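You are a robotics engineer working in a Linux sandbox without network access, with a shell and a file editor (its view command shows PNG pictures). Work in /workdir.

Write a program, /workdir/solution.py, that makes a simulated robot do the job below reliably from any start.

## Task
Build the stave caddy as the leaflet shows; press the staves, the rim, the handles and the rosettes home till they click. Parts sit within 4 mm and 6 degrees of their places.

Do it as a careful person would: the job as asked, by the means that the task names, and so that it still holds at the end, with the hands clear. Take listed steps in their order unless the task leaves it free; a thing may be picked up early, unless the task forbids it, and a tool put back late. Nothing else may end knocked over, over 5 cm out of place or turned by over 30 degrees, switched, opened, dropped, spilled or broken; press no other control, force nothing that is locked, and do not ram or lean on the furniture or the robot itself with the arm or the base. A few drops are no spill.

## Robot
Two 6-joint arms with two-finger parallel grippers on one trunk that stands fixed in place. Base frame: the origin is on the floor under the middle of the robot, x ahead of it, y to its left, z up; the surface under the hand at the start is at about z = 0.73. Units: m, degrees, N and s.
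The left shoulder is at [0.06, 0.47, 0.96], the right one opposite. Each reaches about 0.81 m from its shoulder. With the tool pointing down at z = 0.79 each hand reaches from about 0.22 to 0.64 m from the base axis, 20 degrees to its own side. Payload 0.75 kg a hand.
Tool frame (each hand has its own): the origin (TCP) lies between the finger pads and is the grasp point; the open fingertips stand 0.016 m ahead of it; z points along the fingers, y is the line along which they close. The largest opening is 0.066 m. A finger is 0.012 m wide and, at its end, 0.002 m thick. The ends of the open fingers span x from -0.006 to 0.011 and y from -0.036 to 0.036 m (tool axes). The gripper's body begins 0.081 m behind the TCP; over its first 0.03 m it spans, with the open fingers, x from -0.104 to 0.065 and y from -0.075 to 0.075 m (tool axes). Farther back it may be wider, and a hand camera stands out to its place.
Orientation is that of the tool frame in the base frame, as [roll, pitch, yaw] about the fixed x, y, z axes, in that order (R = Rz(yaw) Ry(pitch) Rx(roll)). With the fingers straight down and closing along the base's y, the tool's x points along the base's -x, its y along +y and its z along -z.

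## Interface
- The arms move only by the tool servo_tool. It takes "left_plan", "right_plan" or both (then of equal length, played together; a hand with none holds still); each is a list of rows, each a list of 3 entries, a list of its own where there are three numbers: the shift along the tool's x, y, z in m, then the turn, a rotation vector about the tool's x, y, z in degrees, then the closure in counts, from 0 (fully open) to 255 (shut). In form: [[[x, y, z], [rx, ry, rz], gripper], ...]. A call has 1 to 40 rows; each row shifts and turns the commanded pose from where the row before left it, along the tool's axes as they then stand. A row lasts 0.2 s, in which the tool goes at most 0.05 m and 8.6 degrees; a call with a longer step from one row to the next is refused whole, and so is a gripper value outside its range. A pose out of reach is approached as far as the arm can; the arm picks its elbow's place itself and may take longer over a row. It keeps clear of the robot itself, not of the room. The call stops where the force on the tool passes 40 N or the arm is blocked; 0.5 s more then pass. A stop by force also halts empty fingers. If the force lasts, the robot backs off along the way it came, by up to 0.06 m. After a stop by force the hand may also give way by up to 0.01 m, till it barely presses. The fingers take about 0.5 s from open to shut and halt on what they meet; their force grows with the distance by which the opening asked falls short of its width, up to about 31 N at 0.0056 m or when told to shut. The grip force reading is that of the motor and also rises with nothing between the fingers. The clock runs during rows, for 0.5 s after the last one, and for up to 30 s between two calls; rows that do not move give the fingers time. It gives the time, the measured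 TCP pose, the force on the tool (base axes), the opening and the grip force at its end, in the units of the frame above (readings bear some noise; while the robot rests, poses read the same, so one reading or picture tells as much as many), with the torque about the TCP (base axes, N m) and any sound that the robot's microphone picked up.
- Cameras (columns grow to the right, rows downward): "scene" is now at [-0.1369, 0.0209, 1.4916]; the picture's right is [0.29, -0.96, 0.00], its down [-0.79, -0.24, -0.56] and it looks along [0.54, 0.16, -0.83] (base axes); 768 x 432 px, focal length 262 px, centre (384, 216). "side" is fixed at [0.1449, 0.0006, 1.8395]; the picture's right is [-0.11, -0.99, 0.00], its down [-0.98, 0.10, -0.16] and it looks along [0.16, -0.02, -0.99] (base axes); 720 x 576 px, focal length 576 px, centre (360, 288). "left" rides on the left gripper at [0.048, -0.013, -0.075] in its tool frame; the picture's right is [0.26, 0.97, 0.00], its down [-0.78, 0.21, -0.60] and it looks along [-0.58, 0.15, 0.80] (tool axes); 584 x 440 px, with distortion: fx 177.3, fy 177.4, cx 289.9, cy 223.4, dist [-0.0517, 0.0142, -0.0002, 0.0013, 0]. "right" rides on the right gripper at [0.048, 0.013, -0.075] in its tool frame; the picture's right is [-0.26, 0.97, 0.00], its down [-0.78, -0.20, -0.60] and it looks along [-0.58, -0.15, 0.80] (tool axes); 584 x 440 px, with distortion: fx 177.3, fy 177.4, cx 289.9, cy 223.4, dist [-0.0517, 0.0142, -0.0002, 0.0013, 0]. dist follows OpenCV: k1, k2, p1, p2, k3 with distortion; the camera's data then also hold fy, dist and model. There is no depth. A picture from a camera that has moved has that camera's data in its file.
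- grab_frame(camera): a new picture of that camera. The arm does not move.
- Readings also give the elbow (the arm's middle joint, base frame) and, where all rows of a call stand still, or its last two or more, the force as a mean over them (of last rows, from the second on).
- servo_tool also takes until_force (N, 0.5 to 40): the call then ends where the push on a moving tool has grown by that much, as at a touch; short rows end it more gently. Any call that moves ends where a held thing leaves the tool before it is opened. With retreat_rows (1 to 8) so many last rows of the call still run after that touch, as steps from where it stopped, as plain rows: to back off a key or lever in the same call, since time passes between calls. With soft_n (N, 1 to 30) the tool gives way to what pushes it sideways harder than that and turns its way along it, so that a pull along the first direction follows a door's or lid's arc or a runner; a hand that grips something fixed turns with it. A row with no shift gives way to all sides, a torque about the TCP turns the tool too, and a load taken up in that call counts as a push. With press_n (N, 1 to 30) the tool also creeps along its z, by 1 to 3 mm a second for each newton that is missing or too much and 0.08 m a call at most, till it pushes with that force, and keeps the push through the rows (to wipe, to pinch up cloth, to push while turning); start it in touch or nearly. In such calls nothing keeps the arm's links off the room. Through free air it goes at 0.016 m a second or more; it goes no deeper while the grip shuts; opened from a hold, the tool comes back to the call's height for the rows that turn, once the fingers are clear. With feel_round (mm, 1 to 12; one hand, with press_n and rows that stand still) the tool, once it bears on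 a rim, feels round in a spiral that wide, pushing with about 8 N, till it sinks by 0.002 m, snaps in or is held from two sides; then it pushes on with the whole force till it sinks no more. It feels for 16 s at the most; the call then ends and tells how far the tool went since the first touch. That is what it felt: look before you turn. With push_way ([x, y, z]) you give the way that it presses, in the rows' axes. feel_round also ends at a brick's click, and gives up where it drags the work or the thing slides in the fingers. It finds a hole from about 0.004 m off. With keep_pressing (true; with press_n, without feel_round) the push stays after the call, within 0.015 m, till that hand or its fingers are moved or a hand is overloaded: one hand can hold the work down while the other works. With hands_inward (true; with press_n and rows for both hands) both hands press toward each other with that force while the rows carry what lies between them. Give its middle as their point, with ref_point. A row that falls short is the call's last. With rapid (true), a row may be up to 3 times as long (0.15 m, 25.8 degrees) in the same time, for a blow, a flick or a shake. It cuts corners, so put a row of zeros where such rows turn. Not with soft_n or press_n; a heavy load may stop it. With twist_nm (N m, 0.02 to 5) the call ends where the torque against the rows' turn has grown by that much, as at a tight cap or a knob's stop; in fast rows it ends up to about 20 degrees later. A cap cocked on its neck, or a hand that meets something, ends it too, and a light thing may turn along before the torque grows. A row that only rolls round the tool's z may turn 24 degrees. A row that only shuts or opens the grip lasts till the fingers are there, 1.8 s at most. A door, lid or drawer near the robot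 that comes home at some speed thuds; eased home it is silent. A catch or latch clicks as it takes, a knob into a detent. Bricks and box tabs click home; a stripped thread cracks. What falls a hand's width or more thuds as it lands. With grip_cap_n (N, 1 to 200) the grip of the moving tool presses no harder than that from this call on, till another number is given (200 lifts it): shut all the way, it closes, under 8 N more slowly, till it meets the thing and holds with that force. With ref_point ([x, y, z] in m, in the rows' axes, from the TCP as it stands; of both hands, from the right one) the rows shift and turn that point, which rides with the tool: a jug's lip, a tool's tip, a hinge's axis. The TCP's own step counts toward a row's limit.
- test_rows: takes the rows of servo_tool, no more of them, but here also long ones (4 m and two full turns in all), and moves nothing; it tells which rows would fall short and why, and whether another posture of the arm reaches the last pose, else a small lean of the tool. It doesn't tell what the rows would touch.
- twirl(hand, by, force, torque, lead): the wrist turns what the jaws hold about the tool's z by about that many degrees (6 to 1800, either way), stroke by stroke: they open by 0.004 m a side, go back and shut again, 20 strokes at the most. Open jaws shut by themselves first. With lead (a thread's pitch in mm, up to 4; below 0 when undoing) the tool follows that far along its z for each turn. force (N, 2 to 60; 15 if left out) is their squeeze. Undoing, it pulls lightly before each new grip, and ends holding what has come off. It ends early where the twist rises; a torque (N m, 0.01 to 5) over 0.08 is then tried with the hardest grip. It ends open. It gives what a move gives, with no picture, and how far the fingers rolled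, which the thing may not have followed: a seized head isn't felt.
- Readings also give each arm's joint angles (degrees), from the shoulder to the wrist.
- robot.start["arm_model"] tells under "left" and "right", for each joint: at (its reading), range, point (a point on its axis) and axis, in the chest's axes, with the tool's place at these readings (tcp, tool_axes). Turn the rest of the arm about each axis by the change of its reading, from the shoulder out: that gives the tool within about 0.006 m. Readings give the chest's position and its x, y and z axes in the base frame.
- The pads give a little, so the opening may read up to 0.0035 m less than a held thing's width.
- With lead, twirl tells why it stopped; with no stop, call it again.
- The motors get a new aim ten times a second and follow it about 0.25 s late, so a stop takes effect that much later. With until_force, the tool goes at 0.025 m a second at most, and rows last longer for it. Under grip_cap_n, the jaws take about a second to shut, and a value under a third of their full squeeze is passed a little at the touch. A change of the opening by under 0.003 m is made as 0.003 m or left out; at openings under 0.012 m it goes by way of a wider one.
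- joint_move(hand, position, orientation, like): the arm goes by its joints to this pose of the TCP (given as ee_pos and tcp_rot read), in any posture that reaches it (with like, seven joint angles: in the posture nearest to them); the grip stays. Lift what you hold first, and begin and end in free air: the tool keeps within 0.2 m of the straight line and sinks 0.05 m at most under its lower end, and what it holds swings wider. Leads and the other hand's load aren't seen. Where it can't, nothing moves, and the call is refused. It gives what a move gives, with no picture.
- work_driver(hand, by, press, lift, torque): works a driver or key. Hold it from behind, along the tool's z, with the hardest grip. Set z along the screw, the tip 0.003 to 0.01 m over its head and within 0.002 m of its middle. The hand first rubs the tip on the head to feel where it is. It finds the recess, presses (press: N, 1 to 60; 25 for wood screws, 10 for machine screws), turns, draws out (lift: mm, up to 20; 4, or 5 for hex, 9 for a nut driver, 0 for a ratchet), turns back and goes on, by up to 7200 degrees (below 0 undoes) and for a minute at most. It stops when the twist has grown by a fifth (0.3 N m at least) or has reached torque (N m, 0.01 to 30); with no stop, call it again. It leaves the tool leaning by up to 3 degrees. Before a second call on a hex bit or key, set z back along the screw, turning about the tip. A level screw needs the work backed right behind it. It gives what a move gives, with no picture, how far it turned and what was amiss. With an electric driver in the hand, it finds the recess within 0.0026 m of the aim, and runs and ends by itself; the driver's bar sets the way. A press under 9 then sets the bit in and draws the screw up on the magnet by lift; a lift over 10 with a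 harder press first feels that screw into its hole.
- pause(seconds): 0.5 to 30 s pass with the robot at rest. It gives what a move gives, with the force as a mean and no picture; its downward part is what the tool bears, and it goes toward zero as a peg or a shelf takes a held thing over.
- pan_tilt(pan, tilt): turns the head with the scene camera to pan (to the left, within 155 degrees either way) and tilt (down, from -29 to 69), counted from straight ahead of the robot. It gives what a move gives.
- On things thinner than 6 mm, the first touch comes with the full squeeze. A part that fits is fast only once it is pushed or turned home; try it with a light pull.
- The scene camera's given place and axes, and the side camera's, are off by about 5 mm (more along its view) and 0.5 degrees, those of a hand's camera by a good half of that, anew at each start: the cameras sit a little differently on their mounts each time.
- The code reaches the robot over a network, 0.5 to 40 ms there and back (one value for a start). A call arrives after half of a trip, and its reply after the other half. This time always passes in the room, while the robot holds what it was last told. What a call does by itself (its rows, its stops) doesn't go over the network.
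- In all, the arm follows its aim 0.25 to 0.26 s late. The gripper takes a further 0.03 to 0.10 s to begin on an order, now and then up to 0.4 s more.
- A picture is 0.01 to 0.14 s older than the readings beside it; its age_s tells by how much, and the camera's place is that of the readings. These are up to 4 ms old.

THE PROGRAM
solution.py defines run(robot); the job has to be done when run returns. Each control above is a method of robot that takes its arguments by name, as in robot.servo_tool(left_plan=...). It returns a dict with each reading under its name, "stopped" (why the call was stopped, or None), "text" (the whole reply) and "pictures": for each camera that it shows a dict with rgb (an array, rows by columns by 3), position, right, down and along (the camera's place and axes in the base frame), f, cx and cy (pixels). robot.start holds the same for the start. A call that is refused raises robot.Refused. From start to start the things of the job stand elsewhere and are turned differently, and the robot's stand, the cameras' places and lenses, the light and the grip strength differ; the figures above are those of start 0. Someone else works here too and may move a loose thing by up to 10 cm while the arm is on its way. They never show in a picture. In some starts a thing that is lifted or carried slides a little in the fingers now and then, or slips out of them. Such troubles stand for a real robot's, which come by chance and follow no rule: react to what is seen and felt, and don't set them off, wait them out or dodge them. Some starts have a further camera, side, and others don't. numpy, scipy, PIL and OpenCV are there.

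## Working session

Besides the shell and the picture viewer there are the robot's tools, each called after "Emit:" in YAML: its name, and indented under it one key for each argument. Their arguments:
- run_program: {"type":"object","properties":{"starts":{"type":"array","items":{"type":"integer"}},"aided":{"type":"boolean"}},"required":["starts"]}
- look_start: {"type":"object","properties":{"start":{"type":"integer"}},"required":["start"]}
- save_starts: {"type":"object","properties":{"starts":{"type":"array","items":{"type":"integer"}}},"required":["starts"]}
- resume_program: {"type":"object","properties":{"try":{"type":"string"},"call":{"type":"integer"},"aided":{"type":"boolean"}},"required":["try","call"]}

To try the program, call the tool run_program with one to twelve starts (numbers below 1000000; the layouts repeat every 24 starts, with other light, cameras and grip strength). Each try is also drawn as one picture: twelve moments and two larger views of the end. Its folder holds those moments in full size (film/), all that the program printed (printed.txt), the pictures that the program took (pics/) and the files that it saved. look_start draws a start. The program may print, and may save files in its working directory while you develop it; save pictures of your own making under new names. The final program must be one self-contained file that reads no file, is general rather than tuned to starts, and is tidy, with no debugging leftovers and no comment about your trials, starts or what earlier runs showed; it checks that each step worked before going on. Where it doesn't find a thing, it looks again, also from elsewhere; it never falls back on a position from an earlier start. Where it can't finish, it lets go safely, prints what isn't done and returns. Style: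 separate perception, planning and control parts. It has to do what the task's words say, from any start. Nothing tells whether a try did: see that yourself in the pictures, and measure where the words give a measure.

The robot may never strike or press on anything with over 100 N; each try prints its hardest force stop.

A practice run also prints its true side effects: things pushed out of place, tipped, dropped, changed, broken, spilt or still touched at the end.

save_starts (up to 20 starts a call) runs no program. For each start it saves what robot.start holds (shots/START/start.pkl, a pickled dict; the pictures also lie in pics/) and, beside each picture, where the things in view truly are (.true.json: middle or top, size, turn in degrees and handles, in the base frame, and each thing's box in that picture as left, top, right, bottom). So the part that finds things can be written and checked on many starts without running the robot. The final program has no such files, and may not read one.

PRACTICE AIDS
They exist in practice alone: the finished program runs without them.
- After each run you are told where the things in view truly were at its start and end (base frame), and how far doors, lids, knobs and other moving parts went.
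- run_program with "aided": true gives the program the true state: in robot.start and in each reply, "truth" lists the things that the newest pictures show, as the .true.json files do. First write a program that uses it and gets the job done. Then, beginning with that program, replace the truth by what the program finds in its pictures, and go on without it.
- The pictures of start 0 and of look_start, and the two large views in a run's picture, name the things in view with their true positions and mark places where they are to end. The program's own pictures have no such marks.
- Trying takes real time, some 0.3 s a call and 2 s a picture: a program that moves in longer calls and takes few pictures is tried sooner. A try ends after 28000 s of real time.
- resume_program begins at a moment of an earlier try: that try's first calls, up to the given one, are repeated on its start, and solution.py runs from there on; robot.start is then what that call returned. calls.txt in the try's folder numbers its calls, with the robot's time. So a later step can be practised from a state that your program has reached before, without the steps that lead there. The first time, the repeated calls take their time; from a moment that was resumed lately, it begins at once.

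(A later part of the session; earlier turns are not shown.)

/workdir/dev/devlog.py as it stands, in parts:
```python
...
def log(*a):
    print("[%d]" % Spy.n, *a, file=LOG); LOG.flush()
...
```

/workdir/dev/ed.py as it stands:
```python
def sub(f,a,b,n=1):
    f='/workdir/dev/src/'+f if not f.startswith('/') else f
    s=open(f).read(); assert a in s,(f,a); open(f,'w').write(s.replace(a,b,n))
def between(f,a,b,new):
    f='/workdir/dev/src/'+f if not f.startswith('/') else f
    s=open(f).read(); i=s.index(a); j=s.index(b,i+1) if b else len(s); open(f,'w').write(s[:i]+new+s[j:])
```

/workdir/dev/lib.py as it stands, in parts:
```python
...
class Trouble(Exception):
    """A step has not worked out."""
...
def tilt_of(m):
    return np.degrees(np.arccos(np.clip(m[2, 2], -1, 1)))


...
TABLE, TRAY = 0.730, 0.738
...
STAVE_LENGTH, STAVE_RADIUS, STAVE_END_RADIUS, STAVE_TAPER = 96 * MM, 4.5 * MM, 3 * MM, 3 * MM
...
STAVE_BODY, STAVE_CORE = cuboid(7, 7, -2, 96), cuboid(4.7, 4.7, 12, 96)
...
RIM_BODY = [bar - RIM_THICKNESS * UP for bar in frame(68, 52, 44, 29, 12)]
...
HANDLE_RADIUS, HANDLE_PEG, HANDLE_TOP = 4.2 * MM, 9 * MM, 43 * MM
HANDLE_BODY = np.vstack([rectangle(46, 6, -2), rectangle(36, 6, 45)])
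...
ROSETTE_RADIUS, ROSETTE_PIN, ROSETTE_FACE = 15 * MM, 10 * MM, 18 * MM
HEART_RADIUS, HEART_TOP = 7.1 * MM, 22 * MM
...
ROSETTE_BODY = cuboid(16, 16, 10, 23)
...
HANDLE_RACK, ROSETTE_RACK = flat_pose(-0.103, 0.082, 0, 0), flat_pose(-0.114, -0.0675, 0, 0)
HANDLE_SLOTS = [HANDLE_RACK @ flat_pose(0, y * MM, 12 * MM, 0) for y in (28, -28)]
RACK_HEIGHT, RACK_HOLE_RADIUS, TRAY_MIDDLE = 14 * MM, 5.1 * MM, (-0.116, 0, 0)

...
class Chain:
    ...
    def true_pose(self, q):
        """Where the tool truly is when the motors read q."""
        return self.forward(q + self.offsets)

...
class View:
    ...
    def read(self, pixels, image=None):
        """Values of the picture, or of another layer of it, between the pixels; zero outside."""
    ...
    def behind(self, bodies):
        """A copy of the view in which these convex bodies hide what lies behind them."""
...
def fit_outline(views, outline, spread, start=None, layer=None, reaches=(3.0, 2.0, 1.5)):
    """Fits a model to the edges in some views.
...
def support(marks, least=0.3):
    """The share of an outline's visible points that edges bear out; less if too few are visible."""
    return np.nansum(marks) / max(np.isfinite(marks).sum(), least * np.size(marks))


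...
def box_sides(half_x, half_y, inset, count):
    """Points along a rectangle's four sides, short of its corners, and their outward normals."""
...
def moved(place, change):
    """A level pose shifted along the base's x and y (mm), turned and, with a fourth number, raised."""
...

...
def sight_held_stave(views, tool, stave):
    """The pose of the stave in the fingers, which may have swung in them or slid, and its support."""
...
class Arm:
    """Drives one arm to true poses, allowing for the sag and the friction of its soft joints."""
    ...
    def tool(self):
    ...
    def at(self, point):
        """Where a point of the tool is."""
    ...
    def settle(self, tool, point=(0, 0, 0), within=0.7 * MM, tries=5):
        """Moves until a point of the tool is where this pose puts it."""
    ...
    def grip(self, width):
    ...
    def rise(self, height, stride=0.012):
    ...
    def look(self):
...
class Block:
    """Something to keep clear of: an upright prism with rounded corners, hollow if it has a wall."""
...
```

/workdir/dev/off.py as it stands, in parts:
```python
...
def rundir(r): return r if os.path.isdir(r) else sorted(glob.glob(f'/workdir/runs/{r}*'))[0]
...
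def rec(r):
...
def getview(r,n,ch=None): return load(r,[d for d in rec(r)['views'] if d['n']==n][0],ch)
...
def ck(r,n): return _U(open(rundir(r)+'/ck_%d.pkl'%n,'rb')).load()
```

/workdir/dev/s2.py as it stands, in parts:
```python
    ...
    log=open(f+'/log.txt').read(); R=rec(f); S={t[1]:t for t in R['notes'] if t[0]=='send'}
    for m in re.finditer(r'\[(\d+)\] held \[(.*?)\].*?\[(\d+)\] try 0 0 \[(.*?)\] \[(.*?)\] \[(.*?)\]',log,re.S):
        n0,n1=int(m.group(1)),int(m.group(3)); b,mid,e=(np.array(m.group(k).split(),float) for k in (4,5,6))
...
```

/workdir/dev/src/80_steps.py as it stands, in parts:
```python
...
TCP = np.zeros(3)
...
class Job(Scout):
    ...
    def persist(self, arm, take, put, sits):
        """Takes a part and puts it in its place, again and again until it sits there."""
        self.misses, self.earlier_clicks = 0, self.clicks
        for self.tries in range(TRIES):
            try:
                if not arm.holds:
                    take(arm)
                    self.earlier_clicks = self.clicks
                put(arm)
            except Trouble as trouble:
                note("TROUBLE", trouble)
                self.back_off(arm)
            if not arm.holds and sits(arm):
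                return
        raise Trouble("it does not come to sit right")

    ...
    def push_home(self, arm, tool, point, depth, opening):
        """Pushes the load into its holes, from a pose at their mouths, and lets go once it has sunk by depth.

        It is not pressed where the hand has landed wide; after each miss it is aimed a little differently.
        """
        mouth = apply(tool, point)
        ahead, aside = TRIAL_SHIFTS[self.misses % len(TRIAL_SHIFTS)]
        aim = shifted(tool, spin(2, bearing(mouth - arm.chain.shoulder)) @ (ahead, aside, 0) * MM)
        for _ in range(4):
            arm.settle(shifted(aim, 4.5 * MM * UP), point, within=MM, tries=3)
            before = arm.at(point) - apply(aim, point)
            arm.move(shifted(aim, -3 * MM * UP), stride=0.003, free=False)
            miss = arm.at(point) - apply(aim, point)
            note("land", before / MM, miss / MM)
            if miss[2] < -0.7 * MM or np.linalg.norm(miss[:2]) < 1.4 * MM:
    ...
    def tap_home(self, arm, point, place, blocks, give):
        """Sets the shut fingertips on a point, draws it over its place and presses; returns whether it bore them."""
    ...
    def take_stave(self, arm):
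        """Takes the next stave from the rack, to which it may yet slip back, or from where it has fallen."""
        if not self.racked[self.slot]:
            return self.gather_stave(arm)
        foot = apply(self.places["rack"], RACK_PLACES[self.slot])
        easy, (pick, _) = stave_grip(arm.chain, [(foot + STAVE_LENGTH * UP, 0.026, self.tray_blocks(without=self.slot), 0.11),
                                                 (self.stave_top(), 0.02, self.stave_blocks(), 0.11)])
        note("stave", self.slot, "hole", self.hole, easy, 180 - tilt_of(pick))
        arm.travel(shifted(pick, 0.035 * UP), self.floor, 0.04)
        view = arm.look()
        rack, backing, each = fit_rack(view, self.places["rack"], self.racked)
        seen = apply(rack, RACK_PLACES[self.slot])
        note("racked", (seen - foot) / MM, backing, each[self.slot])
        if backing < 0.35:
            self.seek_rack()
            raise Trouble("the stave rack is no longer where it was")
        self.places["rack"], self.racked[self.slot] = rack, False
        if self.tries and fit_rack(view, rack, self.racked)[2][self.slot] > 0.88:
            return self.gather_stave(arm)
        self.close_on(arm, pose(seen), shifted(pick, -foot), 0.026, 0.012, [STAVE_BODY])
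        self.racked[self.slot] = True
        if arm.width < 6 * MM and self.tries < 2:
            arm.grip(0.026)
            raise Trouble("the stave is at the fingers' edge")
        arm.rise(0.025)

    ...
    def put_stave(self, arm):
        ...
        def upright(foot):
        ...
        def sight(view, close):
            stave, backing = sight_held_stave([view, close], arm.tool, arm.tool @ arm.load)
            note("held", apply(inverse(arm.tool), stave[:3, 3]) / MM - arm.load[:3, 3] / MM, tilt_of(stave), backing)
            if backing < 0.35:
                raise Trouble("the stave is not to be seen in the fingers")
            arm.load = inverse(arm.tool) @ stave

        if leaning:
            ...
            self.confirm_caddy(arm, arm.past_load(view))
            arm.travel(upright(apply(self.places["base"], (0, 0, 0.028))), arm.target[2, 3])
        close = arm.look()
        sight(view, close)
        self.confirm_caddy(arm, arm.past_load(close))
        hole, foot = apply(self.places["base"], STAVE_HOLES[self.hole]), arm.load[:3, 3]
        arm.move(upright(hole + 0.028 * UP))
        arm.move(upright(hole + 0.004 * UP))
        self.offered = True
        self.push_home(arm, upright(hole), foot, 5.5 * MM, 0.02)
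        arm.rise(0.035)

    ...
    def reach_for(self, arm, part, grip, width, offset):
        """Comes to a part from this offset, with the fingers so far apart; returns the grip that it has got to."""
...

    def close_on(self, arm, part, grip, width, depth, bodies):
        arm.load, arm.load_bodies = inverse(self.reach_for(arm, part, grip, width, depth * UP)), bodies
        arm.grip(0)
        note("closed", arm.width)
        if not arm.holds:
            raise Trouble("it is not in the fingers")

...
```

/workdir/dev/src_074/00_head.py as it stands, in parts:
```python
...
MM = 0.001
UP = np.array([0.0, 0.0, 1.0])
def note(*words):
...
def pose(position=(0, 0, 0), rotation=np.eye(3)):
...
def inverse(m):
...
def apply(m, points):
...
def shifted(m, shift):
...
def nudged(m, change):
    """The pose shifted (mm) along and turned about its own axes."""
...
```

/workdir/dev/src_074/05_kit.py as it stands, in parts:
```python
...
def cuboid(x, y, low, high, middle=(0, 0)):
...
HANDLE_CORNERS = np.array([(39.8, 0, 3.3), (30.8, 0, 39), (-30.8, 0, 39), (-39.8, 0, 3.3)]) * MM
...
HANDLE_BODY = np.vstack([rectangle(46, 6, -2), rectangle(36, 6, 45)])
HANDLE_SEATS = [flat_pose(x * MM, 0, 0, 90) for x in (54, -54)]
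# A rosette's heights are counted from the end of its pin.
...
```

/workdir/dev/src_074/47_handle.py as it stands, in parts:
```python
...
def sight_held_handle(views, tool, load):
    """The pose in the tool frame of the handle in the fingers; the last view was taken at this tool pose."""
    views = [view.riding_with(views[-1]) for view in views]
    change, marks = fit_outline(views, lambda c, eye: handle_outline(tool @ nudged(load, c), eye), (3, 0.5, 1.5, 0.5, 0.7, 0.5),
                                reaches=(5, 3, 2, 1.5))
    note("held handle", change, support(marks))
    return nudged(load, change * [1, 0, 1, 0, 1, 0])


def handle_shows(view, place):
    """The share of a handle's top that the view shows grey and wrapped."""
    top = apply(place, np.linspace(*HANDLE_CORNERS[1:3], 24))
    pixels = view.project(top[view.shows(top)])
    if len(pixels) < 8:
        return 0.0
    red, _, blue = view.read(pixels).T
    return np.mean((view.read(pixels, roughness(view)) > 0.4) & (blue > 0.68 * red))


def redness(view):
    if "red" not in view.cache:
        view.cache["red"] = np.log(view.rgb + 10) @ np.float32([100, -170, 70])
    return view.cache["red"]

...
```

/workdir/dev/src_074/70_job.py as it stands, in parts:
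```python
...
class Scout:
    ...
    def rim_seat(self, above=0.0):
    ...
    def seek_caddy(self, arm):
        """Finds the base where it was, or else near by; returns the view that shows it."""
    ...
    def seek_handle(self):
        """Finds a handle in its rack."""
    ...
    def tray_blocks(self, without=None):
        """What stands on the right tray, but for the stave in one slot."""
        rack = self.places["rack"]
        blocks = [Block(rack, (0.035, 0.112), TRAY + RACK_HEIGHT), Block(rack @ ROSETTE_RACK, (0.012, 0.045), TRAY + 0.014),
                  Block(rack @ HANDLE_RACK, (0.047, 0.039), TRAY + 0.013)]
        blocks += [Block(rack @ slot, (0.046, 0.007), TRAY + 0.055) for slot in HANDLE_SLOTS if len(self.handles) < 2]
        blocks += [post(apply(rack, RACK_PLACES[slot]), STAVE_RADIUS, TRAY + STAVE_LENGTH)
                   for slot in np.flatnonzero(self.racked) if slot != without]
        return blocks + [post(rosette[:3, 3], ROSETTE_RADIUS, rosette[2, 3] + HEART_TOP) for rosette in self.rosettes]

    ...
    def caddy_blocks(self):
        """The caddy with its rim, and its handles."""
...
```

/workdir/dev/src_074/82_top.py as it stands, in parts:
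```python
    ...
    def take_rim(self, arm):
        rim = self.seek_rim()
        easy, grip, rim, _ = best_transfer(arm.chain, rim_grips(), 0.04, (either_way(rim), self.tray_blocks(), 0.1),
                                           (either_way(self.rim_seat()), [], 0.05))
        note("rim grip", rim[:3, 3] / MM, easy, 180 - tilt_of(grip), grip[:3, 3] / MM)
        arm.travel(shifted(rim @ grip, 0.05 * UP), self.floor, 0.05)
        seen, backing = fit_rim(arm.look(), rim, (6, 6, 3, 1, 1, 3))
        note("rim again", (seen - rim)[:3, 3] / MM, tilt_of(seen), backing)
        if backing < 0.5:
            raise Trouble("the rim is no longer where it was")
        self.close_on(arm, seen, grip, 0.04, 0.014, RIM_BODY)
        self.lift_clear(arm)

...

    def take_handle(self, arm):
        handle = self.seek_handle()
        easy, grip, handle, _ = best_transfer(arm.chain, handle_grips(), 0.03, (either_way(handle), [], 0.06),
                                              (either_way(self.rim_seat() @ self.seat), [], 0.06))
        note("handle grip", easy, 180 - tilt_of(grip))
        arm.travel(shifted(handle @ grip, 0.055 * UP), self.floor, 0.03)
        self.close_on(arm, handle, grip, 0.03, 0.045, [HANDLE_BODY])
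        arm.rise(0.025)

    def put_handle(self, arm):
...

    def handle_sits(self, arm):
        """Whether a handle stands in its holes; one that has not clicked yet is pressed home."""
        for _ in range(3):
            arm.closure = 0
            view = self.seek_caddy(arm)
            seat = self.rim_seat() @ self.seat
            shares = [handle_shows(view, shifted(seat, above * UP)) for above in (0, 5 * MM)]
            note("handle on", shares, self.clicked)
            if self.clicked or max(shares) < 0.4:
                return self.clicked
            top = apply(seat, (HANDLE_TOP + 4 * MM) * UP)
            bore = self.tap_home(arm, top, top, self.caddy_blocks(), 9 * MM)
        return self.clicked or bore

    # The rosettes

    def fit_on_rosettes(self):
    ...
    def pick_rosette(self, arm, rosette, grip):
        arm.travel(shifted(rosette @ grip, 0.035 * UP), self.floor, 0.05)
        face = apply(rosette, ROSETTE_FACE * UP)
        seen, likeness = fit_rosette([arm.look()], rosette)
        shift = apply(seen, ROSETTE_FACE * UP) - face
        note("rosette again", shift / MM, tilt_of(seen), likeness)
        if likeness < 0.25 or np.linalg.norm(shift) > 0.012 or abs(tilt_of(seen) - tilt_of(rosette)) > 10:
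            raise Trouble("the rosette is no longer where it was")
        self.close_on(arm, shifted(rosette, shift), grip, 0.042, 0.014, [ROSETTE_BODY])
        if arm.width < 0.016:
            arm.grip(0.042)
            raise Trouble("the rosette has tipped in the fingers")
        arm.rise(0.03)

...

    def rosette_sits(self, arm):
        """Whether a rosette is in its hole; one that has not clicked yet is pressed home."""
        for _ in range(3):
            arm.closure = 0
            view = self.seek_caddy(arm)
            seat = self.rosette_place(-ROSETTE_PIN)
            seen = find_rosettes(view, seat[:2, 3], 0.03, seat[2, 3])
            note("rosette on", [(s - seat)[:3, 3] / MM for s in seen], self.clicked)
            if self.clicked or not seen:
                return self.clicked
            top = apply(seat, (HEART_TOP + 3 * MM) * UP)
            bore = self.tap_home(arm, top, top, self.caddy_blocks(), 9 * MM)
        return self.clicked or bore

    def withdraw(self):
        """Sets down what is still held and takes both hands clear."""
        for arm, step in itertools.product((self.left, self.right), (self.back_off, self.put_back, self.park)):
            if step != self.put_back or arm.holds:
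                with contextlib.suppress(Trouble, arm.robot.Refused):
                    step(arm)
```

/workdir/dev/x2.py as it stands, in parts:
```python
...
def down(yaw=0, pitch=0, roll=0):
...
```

```bash
cd /workdir/dev; cat ed.py; cat > /tmp/e.py <<'EOF'
from ed import *
sub("80_steps.py",'''    def close_on(self, arm, part, grip, width, depth, bodies):
        arm.load, arm.load_bodies = inverse(self.reach_for(arm, part, grip, width, depth * UP)), bodies
''','''    def close_on(self, arm, grip, bodies):
        """Shuts the fingers on a part that they have reached with this grip."""
        arm.load, arm.load_bodies = inverse(grip), bodies
''')
sub("80_steps.py",'''self.close_on(arm, pose(seen), shifted(pick, -foot), 0.026, 0.012, [STAVE_BODY])''','''self.close_on(arm, self.reach_for(arm, pose(seen), shifted(pick, -foot), 0.026, 0.012 * UP), [STAVE_BODY])''')
sub("82_top.py",'''self.close_on(arm, seen, grip, 0.04, 0.014, RIM_BODY)''','''self.close_on(arm, self.reach_for(arm, seen, grip, 0.04, 0.014 * UP), RIM_BODY)''')
sub("82_top.py",'''self.close_on(arm, shifted(rosette, shift), grip, 0.042, 0.014, [ROSETTE_BODY])''','''self.close_on(arm, self.reach_for(arm, shifted(rosette, shift), grip, 0.042, 0.014 * UP), [ROSETTE_BODY])''')
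sub("82_top.py",'''    def take_handle(self, arm):
        handle = self.seek_handle()''','''    def take_handle(self, arm):
        """Takes a handle from its rack; fingers that shut off its middle would jerk the tray and tip the rosettes over."""
        handle = self.seek_handle()''')
sub("82_top.py",'''        self.close_on(arm, handle, grip, 0.03, 0.045, [HANDLE_BODY])
        arm.rise(0.025)
''','''        self.reach_for(arm, handle, grip, 0.03, 0.045 * UP)
        shift, backing = sight_handle_rack(arm.look(), self.places["rack"])
        note("handle rack", shift / MM, backing)
        if backing > 0.5:
            handle, self.places["rack"] = shifted(handle, shift), shifted(self.places["rack"], shift)
        arm.settle(handle @ grip, within=0.7 * MM, tries=6)
        miss = apply(inverse(handle @ grip), arm.at(TCP))
        note("centred", miss / MM)
        self.close_on(arm, grip @ pose(miss * [1, 0, 1]), [HANDLE_BODY])
        note("tray moved", sight_handle_rack(arm.look(), self.places["rack"])[0] / MM)
        arm.rise(0.01, stride=0.003)
        arm.rise(0.015)
        note("tray moved", sight_handle_rack(arm.look(), self.places["rack"])[0] / MM)
''')
between("82_top.py",'''    def handle_sits(self, arm):''','''    # The rosettes''','''    def handle_sits(self, arm):
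        return self.sits_on_rim(arm, apply(self.seat, (HANDLE_TOP + 4 * MM) * UP))

    def sits_on_rim(self, arm, top):
        """Whether a part is home in the rim; if it has not clicked, the fingertips feel for its top and press it."""
        offered, self.offered, bore = self.offered, False, False
        for _ in range(3):
            if offered and not self.clicked:
                arm.closure = 0
                self.seek_caddy(arm)
                point = apply(self.rim_seat(), top)
                bore = self.tap_home(arm, point, point, self.caddy_blocks(), 9 * MM)
                note("tapped", self.clicked, bore)
        return offered and (self.clicked or bore)

''')
between("82_top.py",'''    def rosette_sits(self, arm):''','''    def withdraw(self):''','''    def rosette_sits(self, arm):
        return self.sits_on_rim(arm, self.hole + (HEART_TOP - ROSETTE_PIN + 3 * MM) * UP)

''')
sub("80_steps.py",'''        self.offered = True
        self.push_home(arm, upright(hole)''','''        self.push_home(arm, upright(hole)''')
sub("80_steps.py",'''        mouth = apply(tool, point)
''','''        mouth, self.offered = apply(tool, point), True
''')
sub("80_steps.py",'''        self.misses, self.earlier_clicks = 0, self.clicks
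''','''        self.misses, self.offered, self.earlier_clicks = 0, False, self.clicks
''')
sub("47_handle.py",'''    note("held handle", change, support(marks))
    return nudged(load, change * [1, 0, 1, 0, 1, 0])
''','''    note("held handle", change, support(marks))
    # Its near corners are rounder than the model's, which makes it seem a little farther away.
    return nudged(load, change * [1, 0, 1, 0, 1, 0] - [0.9, 0, 0, 0, 0, 0])


def sight_handle_rack(view, rack):
    """How far the handles' rack is from where the stave rack's pose puts it, and the fit's support."""
    top = shifted(rack @ HANDLE_RACK, HANDLE_SLOTS[0][2, 3] * UP)
    sides, normals = box_sides(*HANDLE_RACK_HALF, 2 * MM, 24)
    view = view.behind([apply(rack @ slot, HANDLE_BODY) for slot in HANDLE_SLOTS])

    def outline(change, eye):
        place = moved(top, change)
        return apply(place, sides), np.cross(UP, normals) @ place[:3, :3].T

    change, marks = fit_outline([view], outline, (3, 3, 0.3), reaches=(8, 5, 3, 1.5))
    return change * [MM, MM, 0], support(marks, 0.15)
''')
sub("00_head.py",'''RACK_HEIGHT, RACK_HOLE_RADIUS, TRAY_MIDDLE =''','''HANDLE_RACK_HALF = 46 * MM, 40 * MM
RACK_HEIGHT, RACK_HOLE_RADIUS, TRAY_MIDDLE =''')
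sub("70_job.py","Block(rack @ HANDLE_RACK, (0.047, 0.039), TRAY + 0.013)","Block(rack @ HANDLE_RACK, HANDLE_RACK_HALF, TRAY + 0.013)")
EOF
./py /tmp/e.py; ./build.sh; cat > /tmp/z.py <<'EOF'
from off import *
job=ck('075_start107',706); rack=job.places['rack']
for n in (714,716,724,726,732,734,741,745,752,754,760,762,768,770,774,776,780,782):
    s,b=sight_handle_rack(getview('077',n),rack); print(n, s@rack[:3,:3]/MM, round(b,2))
EOF
./py /tmp/z.py
```

```text
def sub(f,a,b,n=1):
    f='/workdir/dev/src/'+f if not f.startswith('/') else f
    s=open(f).read(); assert a in s,(f,a); open(f,'w').write(s.replace(a,b,n))
def between(f,a,b,new):
    f='/workdir/dev/src/'+f if not f.startswith('/') else f
    s=open(f).read(); i=s.index(a); j=s.index(b,i+1) if b else len(s); open(f,'w').write(s[:i]+new+s[j:])Traceback (most recent call last):
  File "/tmp/e.py", line 79, in <module>
    sub("00_head.py",'''RACK_HEIGHT, RACK_HOLE_RADIUS, TRAY_MIDDLE =''','''HANDLE_RACK_HALF = 46 * MM, 40 * MM
    ~~~^^^^^^^^^^^^^^^^^^^^^^^^^^^^^^^^^^^^^^^^^^^^^^^^^^^^^^^^^^^^^^^^^^^^^^^^^^^^^^^^^^^^^^^^^^^^^^^^^^^^^^^
    RACK_HEIGHT, RACK_HOLE_RADIUS, TRAY_MIDDLE =''')
    ^^^^^^^^^^^^^^^^^^^^^^^^^^^^^^^^^^^^^^^^^^^^^^^^
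  File "/workdir/dev/ed.py", line 3, in sub
    s=open(f).read(); assert a in s,(f,a); open(f,'w').write(s.replace(a,b,n))
                             ^^^^^^
AssertionError: ('/workdir/dev/src/00_head.py', 'RACK_HEIGHT, RACK_HOLE_RADIUS, TRAY_MIDDLE =')
Traceback (most recent call last):
  File "/tmp/z.py", line 4, in <module>
    s,b=sight_handle_rack(getview('077',n),rack); print(n, s@rack[:3,:3]/MM, round(b,2))
        ~~~~~~~~~~~~~~~~~^^^^^^^^^^^^^^^^^^^^^^^
  File "/workdir/dev/lib.py", line 1204, in sight_handle_rack
    sides, normals = box_sides(*HANDLE_RACK_HALF, 2 * MM, 24)
                                ^^^^^^^^^^^^^^^^
NameError: name 'HANDLE_RACK_HALF' is not defined. Did you mean: 'HANDLE_RACK'?
```

```bash
cd /workdir/dev; cat > /tmp/e.py <<'EOF'
from ed import *
sub("05_kit.py",'''RACK_HEIGHT, RACK_HOLE_RADIUS, TRAY_MIDDLE =''','''HANDLE_RACK_HALF = 46 * MM, 40 * MM
RACK_HEIGHT, RACK_HOLE_RADIUS, TRAY_MIDDLE =''')
sub("70_job.py","Block(rack @ HANDLE_RACK, (0.047, 0.039), TRAY + 0.013)","Block(rack @ HANDLE_RACK, HANDLE_RACK_HALF, TRAY + 0.013)")
EOF
./py /tmp/e.py; ./build.sh; ./py /tmp/z.py
```

```text
714 [0.5 2.  0. ] 0.83
716 [0.76 1.4  0.  ] 0.94
724 [0.45 1.78 0.  ] 0.79
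726 [0.51 1.31 0.  ] 0.94
732 [0.69 2.1  0.  ] 0.85
734 [ 0.65 -2.77  0.  ] 1.0
741 [ 0.62 -2.79  0.  ] 0.82
745 [ 0.69 -1.99  0.  ] 1.0
752 [ 0.99 -1.13  0.  ] 0.9
754 [ 0.95 -3.09  0.  ] 1.0
760 [ 0.88 -3.31  0.  ] 0.84
762 [ 0.81 -2.03  0.  ] 1.0
768 [ 0.69 -2.05  0.  ] 0.82
770 [0.91 1.92 0.  ] 0.94
774 [1.04 1.82 0.  ] 0.81
776 [ 0.77 -3.48  0.  ] 1.0
780 [0.56 0.28 0.  ] 0.71
782 [0.8 2.  0. ] 0.94
```

```bash
cd /workdir/dev; cat > /tmp/e.py <<'EOF'
from ed import *
sub("05_kit.py",'''HANDLE_SEATS =''','''HANDLE_BARS = [np.vstack([cuboid(5, 5, -5, 5) + HANDLE_CORNERS[end] for end in (k - 1, k)]) for k in range(4)]
HANDLE_SEATS =''')
sub("47_handle.py",'''[apply(rack @ slot, HANDLE_BODY) for slot in HANDLE_SLOTS])''','''[apply(rack @ slot, bar) for slot in HANDLE_SLOTS for bar in HANDLE_BARS])''')
EOF
./py /tmp/e.py; ./build.sh; ./py /tmp/z.py; grep -n "def behind" -A22 src/20_view.py
```

```text
714 [0.48 1.85 0.  ] 0.9
716 [0.77 1.36 0.  ] 0.97
724 [0.43 1.8  0.  ] 0.85
726 [0.5  1.27 0.  ] 0.93
732 [0.68 2.   0.  ] 0.86
734 [ 0.66 -2.79  0.  ] 1.0
741 [ 0.62 -2.14  0.  ] 0.8
745 [ 0.69 -0.93  0.  ] 0.94
752 [ 0.95 -0.34  0.  ] 0.83
754 [ 0.94 -3.07  0.  ] 1.0
760 [ 0.87 -3.24  0.  ] 0.87
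762 [ 0.79 -1.17  0.  ] 0.93
768 [ 0.7  -1.26  0.  ] 0.81
770 [0.92 2.   0.  ] 0.95
774 [1.06 1.83 0.  ] 0.88
776 [ 0.78 -3.49  0.  ] 1.0
780 [ 0.56 -4.04  0.  ] 0.83
782 [0.8 2.  0. ] 0.95
87:    def behind(self, bodies):
88-        """A copy of the view in which these convex bodies hide what lies behind them."""
89-        view = copy.copy(self)
90-        view.free = self.free.copy()
91-        for corners in bodies:
92-            view.hide(corners)
93-        return view
94-
95-
96-def gauss_newton(residuals, start, rounds=6, step=1e-3):
97-    """Least squares for small, well-scaled problems; a step that overshoots is shortened."""
98-    x = np.array(start, float)
99-    for _ in range(rounds):
100-        r = residuals(x)
101-        jacobian = np.column_stack([(residuals(x + step * e) - r) / step for e in np.eye(len(x))])
102-        change = np.linalg.lstsq(jacobian, -r, rcond=None)[0]
103-        change = min((share * change for share in (1, 0.6, 0.3)), key=lambda c: np.sum(residuals(x + c) ** 2))
104-        x += change
105-        if np.abs(change).max() < 2e-3:
106-            break
107-    return x
108-
109-
```

```bash
cd /workdir/dev; grep -H "\] held \[" ../runs/0[5-7]*/log.txt | awk '{print $NF, $0}' | sort -n | head -24 | cut -c1-130; grep -h "\] held \[" ../runs/0[5-7]*/log.txt | wc -l; grep -H "left the tool" ../runs/0*/log.txt | grep -v left\ arm | grep TROUBLE | cut -c1-140 | head -40
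```

```text
0.18 ../runs/063_start47/log.txt:[166] held [-9.24 -0.65  1.73] 7.121 0.18
0.193 ../runs/058_start27/log.txt:[244] held [ 5.9   3.14 -1.71] 3.023 0.193
0.193 ../runs/063_start52/log.txt:[183] held [ 3.41  0.82 -0.93] 0.669 0.193
0.203 ../runs/063_start49/log.txt:[319] held [-2.3  -0.76  0.61] 0.747 0.203
0.207 ../runs/060_start44/log.txt:[318] held [-4.1   0.02  0.97] 2.774 0.207
0.221 ../runs/063_start45/log.txt:[155] held [ 0.51 -3.   -0.19] 1.947 0.221
0.239 ../runs/063_start54/log.txt:[323] held [ 3.96 -1.67 -1.07] 1.128 0.239
0.247 ../runs/060_start44/log.txt:[132] held [-2.48  2.34  0.37] 4.374 0.247
0.247 ../runs/060_start44/log.txt:[194] held [ 4.94  2.02 -1.51] 3.665 0.247
0.262 ../runs/058_start27/log.txt:[162] held [ 8.05 -0.58 -2.58] 5.321 0.262
0.268 ../runs/063_start54/log.txt:[310] held [-8.07  3.03  1.82] 4.734 0.268
0.275 ../runs/063_start58/log.txt:[266] held [-3.36  0.82  0.81] 2.624 0.275
0.279 ../runs/058_start27/log.txt:[179] held [ 7.18 -2.09 -2.3 ] 4.997 0.279
0.279 ../runs/074_start93/log.txt:[286] held [-1.88 -3.26  0.23] 4.285 0.279
0.291 ../runs/063_start52/log.txt:[259] held [-4.55  0.32  1.16] 1.936 0.291
0.292 ../runs/059_start32/log.txt:[303] held [ 0.08  2.92 -0.1 ] 2.349 0.292
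0.293 ../runs/063_start52/log.txt:[243] held [ 6.04  1.17 -3.19] 4.713 0.293
0.295 ../runs/063_start62/log.txt:[241] held [ 5.68  2.24 -1.64] 2.561 0.295
0.296 ../runs/063_start54/log.txt:[181] held [ 4.08  3.28 -1.33] 3.784 0.296
0.309 ../runs/074_start90/log.txt:[321] held [-1.74 -1.12  0.77] 3.321 0.309
0.311 ../runs/063_start62/log.txt:[227] held [ 3.95 -1.36 -1.08] 1.472 0.311
0.324 ../runs/058_start27/log.txt:[407] held [ 3.99  0.44 -1.44] 4.853 0.324
0.326 ../runs/074_start90/log.txt:[162] held [-2.95 -3.24  0.62] 3.308 0.326
0.333 ../runs/074_start93/log.txt:[400] held [-2.77 -3.75  0.64] 2.67 0.333
688
../runs/020_start0/log.txt:[249] TROUBLE the right arm was stopped: stopped in row 6 (right hand): the held thing left the tool; the command
../runs/032_start23/log.txt:[685] TROUBLE the right arm was stopped: stopped in row 4 (right hand): the held thing left the tool; the comman
../runs/043_start0/log.txt:[94] TROUBLE the right arm was stopped: stopped in row 8 (right hand): the held thing left the tool; the commande
../runs/043_start16/log.txt:[648] TROUBLE the right arm was stopped: stopped in row 7 (right hand): the held thing left the tool; the comman
../runs/046_start46/log.txt:[86] TROUBLE the right arm was stopped: stopped in row 6 (right hand): the held thing left the tool; the command
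../runs/074_start90/log.txt:[338] TROUBLE the right arm was stopped: stopped in row 5 (right hand): the held thing left the tool; the comman
../runs/075_start105/log.txt:[283] TROUBLE the right arm was stopped: stopped in row 6 (right hand): the held thing left the tool; the comma
```

```bash
cd /workdir/dev; grep -h "\] held \[" ../runs/075*/log.txt | awk '{print $NF}' | sort -n | awk '{a[NR]=$1} END{print NR, a[1],a[2],a[3],a[4],a[5],a[int(NR*0.1)],a[int(NR/2)]}'; sed -n '/^\[27[0-9]\]/,/^\[345\]/p' ../runs/075_start105/log.txt | cut -c1-200 | head -70;  sed -n '/^\[33[0-9]\]/,/^\[375\]/p' ../runs/074_start90/log.txt | cut -c1-200 | head -40
```

```text
120 0.532 0.537 0.539 0.539 0.558 0.615 0.772
[271]    >> heard: snap
[271] press 2 [  6.   -0.6  -0.2 -11.2   9.4] [  9.5  -0.8  -1.2 -12.   11.7] 1
[272] try -0.4 0 [0.01 0.9  4.24] [-0.18  0.45 -2.09] [ -0.97  -1.38 -11.94] [ 1.5  0.8 -1.3]
[276] caddy [-0.73 -0.69 -0.  ] 0.258 [0.87] [1.   1.   0.86 1.   0.86 0.65 0.75 0.91 1.   0.73]
[276] pad on base [0.27 0.56 0.  ] -0.191 [0.93 0.93 0.21 0.18]
[276] checkpoint stave
[276] stave 6 hole 1 0.9 25.0
[278] racked [-0.05 -0.13  0.02] 0.86 0.748
[280] reached [-0.37  0.92 -0.33]
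[281] closed 0.007
[283]    >> heard: thud | stopped in row 6 (right hand): the held thing left the tool; the commanded pose is now the measured one
[283] TROUBLE the right arm was stopped: stopped in row 6 (right hand): the held thing left the tool; the commanded pose is now the measured one
[286] checkpoint trouble
[286] stave 6 hole 1 0.9 25.0
[286] RESYNC right [ 0.06 -0.02 -0.    0.01 -0.34 -0.11 -0.11 -0.32  0.2  -0.06  0.08 -0.08]
[291] racked [-0.02 -0.17  0.03] 0.776 0.1
[295] reached [-0.64  0.24 -0.44]
[296] closed 0.007
[299] caddy [0.56 0.18 0.  ] -0.104 [0.87] [0.   1.   0.   0.74 0.   0.63 0.9  0.91 1.   0.89]
[301] held [-3.26  0.97  1.16] 4.728 0.532
[301] caddy [0.14 0.09 0.01] -0.016 [0.92] [1.   1.   0.   0.79 1.   0.8  1.   0.86 1.   1.  ]
[305] land [-0.86 -0.4   4.63] [ 0.84 -0.91 -3.38]
[310] press 3 [  6.   -0.8  -1.5 -16.2   7.9] [ 13.    0.3  -0.7 -16.3  16.4] 0
[311] try -0.4 0 [-0.86 -0.4   4.63] [ 0.84 -0.91 -3.38] [  0.11  -1.07 -16.32] [0.5 0.  0.1]
[315] caddy [-0.33 -0.37  0.  ] 0.068 [0.84] [1.   0.75 0.87 0.89 1.   0.57 0.64 0.79 1.   0.84]
[317] caddy [-0.06 -0.22  0.  ] -0.002 [0.84] [1.   0.65 0.91 0.88 1.   0.55 0.72 0.92 1.   0.79]
[317] in hole? [-2.45  9.85  0.46] 0.356 0.65
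[323] press 1 [  6.   -1.3   1.2 -17.6  -0.6] [  6.   -1.3   1.2 -17.6  -0.6] 0
[325] tapped False 0 1
[327] caddy [-0.37  0.24 -0.  ] 0.057 [0.8] [1.   0.5  0.83 1.   1.   0.43 0.66 0.91 1.   0.81]
[329] caddy [ 0.34 -0.18  0.  ] -0.077 [0.84] [1.   0.8  0.84 0.88 1.   0.58 0.68 0.83 1.   0.75]
[329] in hole? [3.41 9.57 0.46] 0.34 0.797
[334] press 1 [  6.   -1.6  -0.1 -15.3  -0.9] [  6.   -1.6  -0.1 -15.3  -0.9] 0
[336] tapped False 0 2
[336] stave 6 hole 1 0.9 25.0
[339] racked [-0.1   0.07  0.01] 0.751 0.033
[339] checkpoint seek
[395] lying? [ 549.18 -394.75  745.58] 0.239 [ 550.54 -395.25  745.34] 92.784 9.492 0.176 4
[403] lying? [ 535.23 -395.37  741.6 ] 0.193 [ 532.77 -394.32  743.4 ] 95.177 14.771 0.138 4
[419] lying? [ 701.97 -387.59  734.51] 0.194 [ 704.55 -382.72  728.41] 87.519 4.383 0.097 4
[419] TRUTH lying [([0.44, -0.064, 0.795], -62.0, 18)] offset [ 0. -0.]
[419] TROUBLE the stave that has left the rack is not to be seen
[422] checkpoint trouble
[422] stave 6 hole 1 0.9 25.0
[424] racked [0.07 0.16 0.  ] 0.792 0.066
[424] checkpoint seek
[480] lying? [ 547.75 -391.3   749.17] 0.244 [ 547.73 -391.42  748.21] 82.771 6.427 0.16 4
[488] lying? [ 529.5  -392.36  754.  ] 0.185 [ 531.96 -392.61  747.45] 92.547 2.673 0.179 4
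[504] lying? [ 697.45 -386.85  749.16] 0.198 [ 697.12 -390.05  743.52] 97.448 16.239 0.073 4
[504] TRUTH lying [([0.44, -0.064, 0.795], -62.0, 18)] offset [ 0. -0.]
[504] TROUBLE the stave that has left the rack is not to be seen
[507] checkpoint trouble
[507] stave 6 hole 1 0.9 25.0
[509] racked [0.17 0.1  0.01] 0.776 0.026
[509] checkpoint seek
[525] lying? [ 436.41 -189.24  740.64] 0.173 [ 437.98 -188.85  745.89] -178.686 6.326 0.06 4
[573] lying? [ 549.26 -394.63  745.22] 0.243 [ 550.55 -395.45  745.53] 92.963 10.015 0.179 4
[581] lying? [ 534.75 -392.93  746.1 ] 0.206 [ 532.04 -390.19  746.23] 90.329 7.882 0.171 4
[597] lying? [ 701.89 -385.37  735.62] 0.205 [ 704.23 -387.72  728.2 ] 90.786 1.987 0.094 4
[597] TRUTH lying [([0.44, -0.064, 0.795], -62.0, 18)] offset [ 0. -0.]
[597] TROUBLE the stave that has left the rack is not to be seen
[600] checkpoint trouble
[600] stave 6 hole 1 0.9 25.0
[602] racked [-0.26 -0.19  0.01] 0.812 0.089
[602] checkpoint seek
[658] lying? [ 550.29 -394.78  744.91] 0.241 [ 551.67 -395.31  747.23] 93.631 6.3 0.168 4
[666] lying? [ 535.45 -394.47  740.03] 0.188 [ 533.86 -393.33  740.78] 95.237 13.12 0.132 4
[682] lying? [ 697.09 -386.64  750.13] 0.197 [ 698.12 -395.81  741.24] 95.248 12.095 0.079 4
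[682] TRUTH lying [([0.44, -0.064, 0.795], -62.0, 18)] offset [ 0. -0.]
[682] TROUBLE the stave that has left the rack is not to be seen
[333] land [-0.6   0.15  4.19] [ 2.05 -1.44 -3.7 ]
[338]    >> stopped in row 5 (right hand): the held thing left the tool; the commanded pose is now the measured one
[338] TROUBLE the right arm was stopped: stopped in row 5 (right hand): the held thing left the tool; the commanded pose is now the measured one
[339]    >> heard: thud
[341] checkpoint trouble
[341] RESYNC right [-0.02 -0.15 -0.07 -0.1  -0.08 -0.02  0.03  0.06 -0.05 -0.06 -0.21 -0.09]
[345] caddy [-2.1  -4.08 -0.01] -0.24 [0.87] [1.   1.   0.7  0.85 1.   1.   0.67 0.73 1.   0.84]
[347] caddy [-0.25  1.83 -0.01] -0.085 [0.93] [1.   1.   0.8  0.86 1.   1.   0.84 0.91 1.   0.92]
[347] in hole? [-10.59  11.32  -0.26] 0.185 1.0
[355] press 1 [  6.   -1.   -2.5 -27.3   0.7] [  6.   -1.   -2.5 -27.3   0.7] 0
[357] tapped False 0 1
[359] caddy [-0.48  2.03 -0.01] 0.015 [0.94] [1.   1.   0.89 0.9  1.   1.   0.87 0.9  1.   0.85]
[361] caddy [ 0.85 -3.86 -0.01] 0.016 [0.84] [1.   1.   0.7  0.75 1.   0.94 0.48 0.77 1.   0.81]
[361] in hole? [-14.32  12.85  -0.95] 0.134 0.941
[370] press 1 [  6.   -3.    0.4 -19.    0.2] [  6.   -3.    0.4 -19.    0.2] 0
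[372] tapped False 0 2
[372] stave 5 hole 5 0.8 35.0
[375] racked [ 4.08 -0.82  0.  ] 0.422 0.278
```

```bash
cd /workdir/dev; cat > /tmp/z.py <<'EOF'
from off import *
import re
def trial(r,n1,n2):
    R=rec(r); v1,v2=getview(r,n1),getview(r,n2); tool=v2.chain.true_pose(v2.joints)
    lean=180-tilt_of(tool)
    # nominal load: top 5 mm above the TCP, upright
    out=[]
    for ax in (0,7,14):
        st=pose(tool[:3,3]+(0.005+ax*MM-STAVE_LENGTH)*UP)
        s,b=sight_held_stave([v1,v2],tool,st); out.append(round(b,2))
    return out
for r in ('075_start105','075_start96','075_start100','075_start103'):
    L=open(rundir(r)+'/log.txt').read(); ns=[int(x) for x in re.findall(r'\[(\d+)\] held \[',L)]
    vs=[d['n'] for d in rec(r)['views']]
    for n in ns[:10]:
        i=vs.index(n); print(r,n,trial(r,vs[i-1],n))
EOF
time ./py /tmp/z.py; grep -h -B1 "\] try " ../runs/07[345]*/log.txt | grep "press" | awk '$NF==0' | cut -c1-110 | sort -k12 | head -60
```

```text
075_start105 107 [np.float64(0.65), np.float64(0.54), np.float64(0.4)]
075_start105 149 [np.float64(0.62), np.float64(0.66), np.float64(0.52)]
075_start105 174 [np.float64(0.72), np.float64(0.62), np.float64(0.54)]
075_start105 217 [np.float64(0.72), np.float64(0.49), np.float64(0.57)]
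075_start105 242 [np.float64(0.67), np.float64(0.62), np.float64(0.54)]
075_start105 264 [np.float64(0.75), np.float64(0.68), np.float64(0.48)]
075_start105 301 [np.float64(0.49), np.float64(0.53), np.float64(0.82)]
075_start96 120 [np.float64(0.83), np.float64(0.69), np.float64(0.47)]
075_start96 133 [np.float64(0.85), np.float64(0.67), np.float64(0.51)]
075_start96 176 [np.float64(0.81), np.float64(0.63), np.float64(0.46)]
075_start96 219 [np.float64(0.68), np.float64(0.49), np.float64(0.4)]
075_start96 242 [np.float64(0.6), np.float64(0.47), np.float64(0.38)]
075_start96 270 [np.float64(0.66), np.float64(0.46), np.float64(0.37)]
075_start96 295 [np.float64(0.76), np.float64(0.52), np.float64(0.5)]
075_start96 338 [np.float64(0.8), np.float64(0.51), np.float64(0.48)]
075_start96 380 [np.float64(0.6), np.float64(0.46), np.float64(0.4)]
075_start96 404 [np.float64(0.61), np.float64(0.44), np.float64(0.54)]
075_start100 106 [np.float64(0.85), np.float64(0.67), np.float64(0.57)]
075_start100 130 [np.float64(0.82), np.float64(0.57), np.float64(0.44)]
075_start100 155 [np.float64(0.86), np.float64(0.55), np.float64(0.57)]
075_start100 201 [np.float64(0.72), np.float64(0.55), np.float64(0.56)]
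075_start100 226 [np.float64(0.85), np.float64(0.56), np.float64(0.51)]
075_start100 266 [np.float64(0.88), np.float64(0.66), np.float64(0.5)]
075_start100 289 [np.float64(0.75), np.float64(0.56), np.float64(0.48)]
075_start100 316 [np.float64(0.75), np.float64(0.48), np.float64(0.5)]
075_start100 341 [np.float64(0.83), np.float64(0.56), np.float64(0.56)]
075_start100 387 [np.float64(0.73), np.float64(0.62), np.float64(0.54)]
075_start103 101 [np.float64(0.83), np.float64(0.65), np.float64(0.57)]
075_start103 123 [np.float64(0.77), np.float64(0.51), np.float64(0.55)]
075_start103 167 [np.float64(0.78), np.float64(0.49), np.float64(0.48)]
075_start103 193 [np.float64(0.83), np.float64(0.61), np.float64(0.54)]
075_start103 238 [np.float64(0.78), np.float64(0.57), np.float64(0.59)]
075_start103 283 [np.float64(0.84), np.float64(0.59), np.float64(0.53)]
075_start103 331 [np.float64(0.79), np.float64(0.5), np.float64(0.53)]
075_start103 372 [np.float64(0.84), np.float64(0.53), np.float64(0.58)]
075_start103 417 [np.float64(0.83), np.float64(0.64), np.float64(0.55)]
075_start103 444 [np.float64(0.74), np.float64(0.52), np.float64(0.49)]
[248] press 3 [  6.    0.5  -0.1 -11.4  12.4] [ 13.    0.   -1.2 -11.9  16.9] 0
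[303] press 3 [  6.    0.4  -1.  -11.4  10.3] [ 13.    0.   -1.5 -11.6  17.9] 0
[305] press 3 [  6.   -0.5  -0.3 -11.   10.3] [ 13.    0.1  -1.  -11.3  16.3] 0
[274] press 3 [  6.    0.2  -0.4 -12.3   9.4] [ 13.    0.1  -2.  -12.8  16.2] 0
[269] press 3 [  6.   -0.2  -1.  -10.4  10.4] [ 13.    0.2  -0.9 -10.7  16.9] 0
[342] press 3 [  6.    0.6   0.2 -12.    9.4] [ 13.    0.2  -1.  -12.3  16.4] 0
[310] press 3 [  6.   -0.8  -1.5 -16.2   7.9] [ 13.    0.3  -0.7 -16.3  16.4] 0
[274] press 3 [  6.    0.8   0.5 -11.1  11.6] [ 13.    0.3  -1.1 -11.6  17.2] 0
[604] press 3 [  6.    0.6   0.1 -11.2   8.5] [ 13.    0.5  -1.1 -17.2  16.7] 0
[210] press 3 [  6.   -0.4  -1.  -11.5  11.8] [ 13.    0.5  -1.4 -12.   16.4] 0
[229] press 3 [  6.    1.6   0.  -11.7  10.2] [ 13.    0.6  -1.4 -12.   16.5] 0
[175] press 3 [  6.    0.   -1.6 -11.6   8.5] [ 13.    0.6  -1.4 -12.7  17. ] 0
[219] press 3 [  6.    0.9  -1.1 -11.7  11.2] [ 13.    0.7  -3.  -12.2  16.9] 0
[402] press 3 [  6.   -0.5  -1.3 -10.4   9.2] [ 13.    0.8  -1.2 -10.7  16.4] 0
[312] press 3 [  6.    1.2   0.4 -10.7  10.9] [ 13.    0.8  -1.5 -11.1  16.6] 0
[188] press 3 [  6.    1.1  -1.2 -11.7   9.9] [ 13.    0.8  -3.6 -12.4  16.3] 0
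[289] press 3 [ 6.  -3.  -3.7 -9.2  1.5] [ 13.    0.9   1.3 -12.5  16.1] 0
[216] press 3 [  6.   -0.6  -3.9 -12.8   6.8] [ 13.    1.6  -3.3 -14.1  16.6] 0
[414] press 3 [  6.    0.3  -0.3 -11.5   9.9] [ 13.   -0.1  -1.4 -11.8  17.4] 0
[310] press 3 [  6.   -0.2  -0.4 -10.9  10.3] [ 13.   -0.2  -0.3 -11.2  17.3] 0
[160] press 3 [  6.    0.7  -0.8 -11.2   9.9] [ 13.   -0.2  -3.8 -12.6  16.4] 0
[315] press 3 [  6.    0.6  -0.3 -11.7  10.4] [ 13.   -0.3  -1.4 -11.6  17. ] 0
[275] press 3 [  6.    1.    2.1 -11.7   9.2] [ 13.   -0.3  -1.9 -12.2  16.2] 0
[367] press 3 [  6.    0.9   0.7 -11.1  10.2] [ 13.   -0.4  -1.4 -11.4  16.7] 0
[607] press 3 [  6.   -0.4   0.8 -10.8   8.5] [ 13.   -0.5   0.6 -12.8  16.9] 0
[168] press 3 [  6.    0.7  -0.  -10.9  11.4] [ 13.   -0.5  -2.1 -11.5  16.5] 0
[226] press 3 [  6.   -0.8  -1.7 -11.5   9.5] [ 13.   -0.6  -0.8 -11.7  16.1] 0
[246] press 3 [  6.   -0.4  -0.1 -11.1   9.8] [ 13.   -0.6  -1.5 -11.6  16.4] 0
[113] press 3 [  6.    0.8   0.8 -11.2  10.4] [ 13.   -0.6  -1.7 -11.5  16.3] 0
[141] press 3 [  6.   -0.3  -1.  -13.2   9.6] [ 13.   -0.7  -1.6 -13.5  16.3] 0
[433] press 3 [  6.    0.4  -0.  -11.2  10.2] [ 13.   -0.7  -1.8 -11.8  16.7] 0
[352] press 3 [  6.    0.4   0.5 -10.9  10.9] [ 13.   -0.7  -2.4 -11.9  16.7] 0
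[180] press 3 [  6.   -0.5   0.7 -10.6  10.8] [ 13.   -0.8  -0.5 -11.1  17.2] 0
[351] press 3 [  6.   -0.4   0.3 -11.3  10.8] [ 13.   -0.8  -1.9 -11.8  17.2] 0
[592] press 3 [  6.   -0.8  -0.5 -12.5   7.6] [ 13.   -0.9  -0.5 -13.2  16.7] 0
[254] press 3 [  6.   -0.7  -1.6 -11.7  10.7] [ 13.   -0.9  -1.3 -11.9  16.9] 0
[359] press 3 [  6.    0.1  -0.4 -11.6  10.2] [ 13.   -1.   -1.5 -11.9  16.5] 0
[185] press 3 [  6.    0.2   0.3 -11.2   9.5] [ 13.   -1.   -1.6 -11.5  16.2] 0
[314] press 3 [  6.   -0.2  -0.8 -10.6   9.1] [ 13.   -1.   -2.  -11.2  16.7] 0
[384] press 3 [  6.    0.2   0.2 -11.6  10.6] [ 13.   -1.1  -1.2 -11.8  16.4] 0
[171] press 3 [  6.   -0.3  -0.3 -11.4  10.8] [ 13.   -1.2  -1.2 -12.   16.3] 0
[380] press 3 [  6.   -1.2  -0.8 -13.3   8.1] [ 13.   -1.4  -0.9 -13.7  16.6] 0
[339] press 3 [  6.    0.3  -0.4 -11.2  10.7] [ 13.   -1.5  -2.3 -11.7  16.2] 0
[237] press 3 [  6.   -0.3  -0.1 -10.5   9.2] [ 13.   -1.7  -2.3 -11.4  16.4] 0
[165] press 5 [  6.   -0.4   0.1 -10.2   8.6] [ 20.   -1.7  -2.8 -22.7  17.7] 0
[118] press 3 [  6.    0.1   0.5 -11.3  10.5] [ 13.   -1.9  -2.  -12.1  16.3] 0
[314] press 3 [  6.    1.1   1.  -11.6  10.7] [ 13.   -1.9  -3.2 -12.6  17.1] 0
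[317] press 3 [  6.    0.1   0.  -11.   10.1] [ 13.   -1.9  -4.3 -13.5  16.5] 0
[149] press 4 [  6.    0.    0.6 -10.8   9.6] [ 16.5   0.1  -4.4 -15.1  17.4] 0
[253] press 1 [ 6.   0.1  0.3  0.6 11.3] [ 6.   0.1  0.3  0.6 11.3] 0
[211] press 4 [  6.    1.5  -0.  -11.2   9.1] [ 16.5   0.3  -1.4 -12.   18.6] 0
[450] press 4 [  6.    1.   -1.3 -11.6  11.3] [ 16.5   0.3  -2.4 -12.1  19.6] 0
[478] press 4 [  6.    1.3   0.7 -11.    8.4] [ 16.5   0.4  -1.5 -11.9  18.2] 0
[383] press 4 [  6.    0.1  -0.1 -11.3  10.6] [ 16.5   0.4  -3.3 -13.6  17.3] 0
[125] press 1 [ 6.   0.4 -1.2 -2.1  9.9] [ 6.   0.4 -1.2 -2.1  9.9] 0
[745] press 1 [ 6.   0.6  0.  -0.1 10.2] [ 6.   0.6  0.  -0.1 10.2] 0
[634] press 1 [ 6.   0.6  0.1 -0.3 11.3] [ 6.   0.6  0.1 -0.3 11.3] 0
[134] press 4 [  6.    0.7  -0.5 -11.8  10.7] [ 16.5   0.7  -5.1 -15.2  17. ] 0
[272] press 1 [ 6.   0.9  3.3 -1.2 11.8] [ 6.   0.9  3.3 -1.2 11.8] 0
[249] press 4 [  6.    0.2  -1.5 -11.5   9.6] [ 16.5   1.1  -0.7 -12.1  18.4] 0
real	0m20.804s
user	0m19.261s
sys	0m2.298s
```

```bash
cd /workdir/dev; cat > /tmp/e.py <<'EOF'
from ed import *
sub("80_steps.py",'''            stave, backing = sight_held_stave([view, close], arm.tool, arm.tool @ arm.load)
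''','''            stave, backing = sight_held_stave([view, close], arm.tool, arm.tool @ arm.load)
            if self.tries:
                # One that had slipped may have stood on top of the rack, and is then held lower down.
                other = sight_held_stave([view, close], arm.tool, arm.tool @ arm.load @ pose(RACK_HEIGHT * UP))
                stave, backing = other if other[1] > max(backing + 0.12, 0.6) else (stave, backing)
''')
EOF
./py /tmp/e.py; cat e30.py | tail -22; cat > e31.py <<'EOF'

DROP = [None]
_rows_to = Arm.rows_to
def rows_to(self, aim, eased):
    rows = _rows_to(self, aim, eased)
    if DROP[0] is not None and self.closure == 255:
        for row in rows:
            DROP[0] -= 1
            if DROP[0] < 0: row[2] = 190
        if DROP[0] < 0:
            log("DROPPING at", self.command[:3, 3]); DROP[0] = None; self.closure = 190
    return rows
Arm.rows_to = rows_to
_set = Job.set_staves
def set_staves(self):
    rng = np.random.default_rng(int(abs(self.places["rack"][0, 3]) * 1e7)); done = set(); _put = Job.put_stave
    slots = [rng.integers(0, 3), rng.integers(3, 7), rng.integers(7, 10)]
    def put_stave(self, arm):
        if self.slot in slots and self.slot not in done:
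            done.add(self.slot); DROP[0] = int(rng.integers(2, 20)); log("INJECT", self.slot, DROP[0])
        try: _put(self, arm)
        finally: DROP[0] = None
    Job.put_stave = put_stave
    _set(self); log("STAVES DONE"); raise Trouble("test over")
Job.set_staves = set_staves
EOF
./build.sh devlog.py e31.py e30.py; python -c "import lib"
```

```text
_ck = checkpoint
def checkpoint(job, tag):
    if tag != "low": _ck(job, tag)
_back = Job.back_off
def back_off(self, arm):
    _back(self, arm); checkpoint(self, "trouble")
Job.back_off = back_off
_lay = Job.lay_pad
def lay_pad(self): checkpoint(self, "centred"); _lay(self); checkpoint(self, "pad")
Job.lay_pad = lay_pad
_rim = Job.fit_on_rim
def fit_on_rim(self): _rim(self); checkpoint(self, "rim")
Job.fit_on_rim = fit_on_rim
def lying(): return [(t["centre"], t["yaw"], t["tilt"]) for t in things("stave") if t["centre"][2] < 0.78 or t["tilt"] > 5]
_seek = Job.seek_stave
def seek_stave(self):
    checkpoint(self, "seek")
    try: return _seek(self)
    finally:
        b = things("base"); log("TRUTH lying", lying(), "offset", b and self.places["base"][:2, 3] - b[0]["centre"][:2])
Job.seek_stave = seek_stave
run = guarded(run)
```

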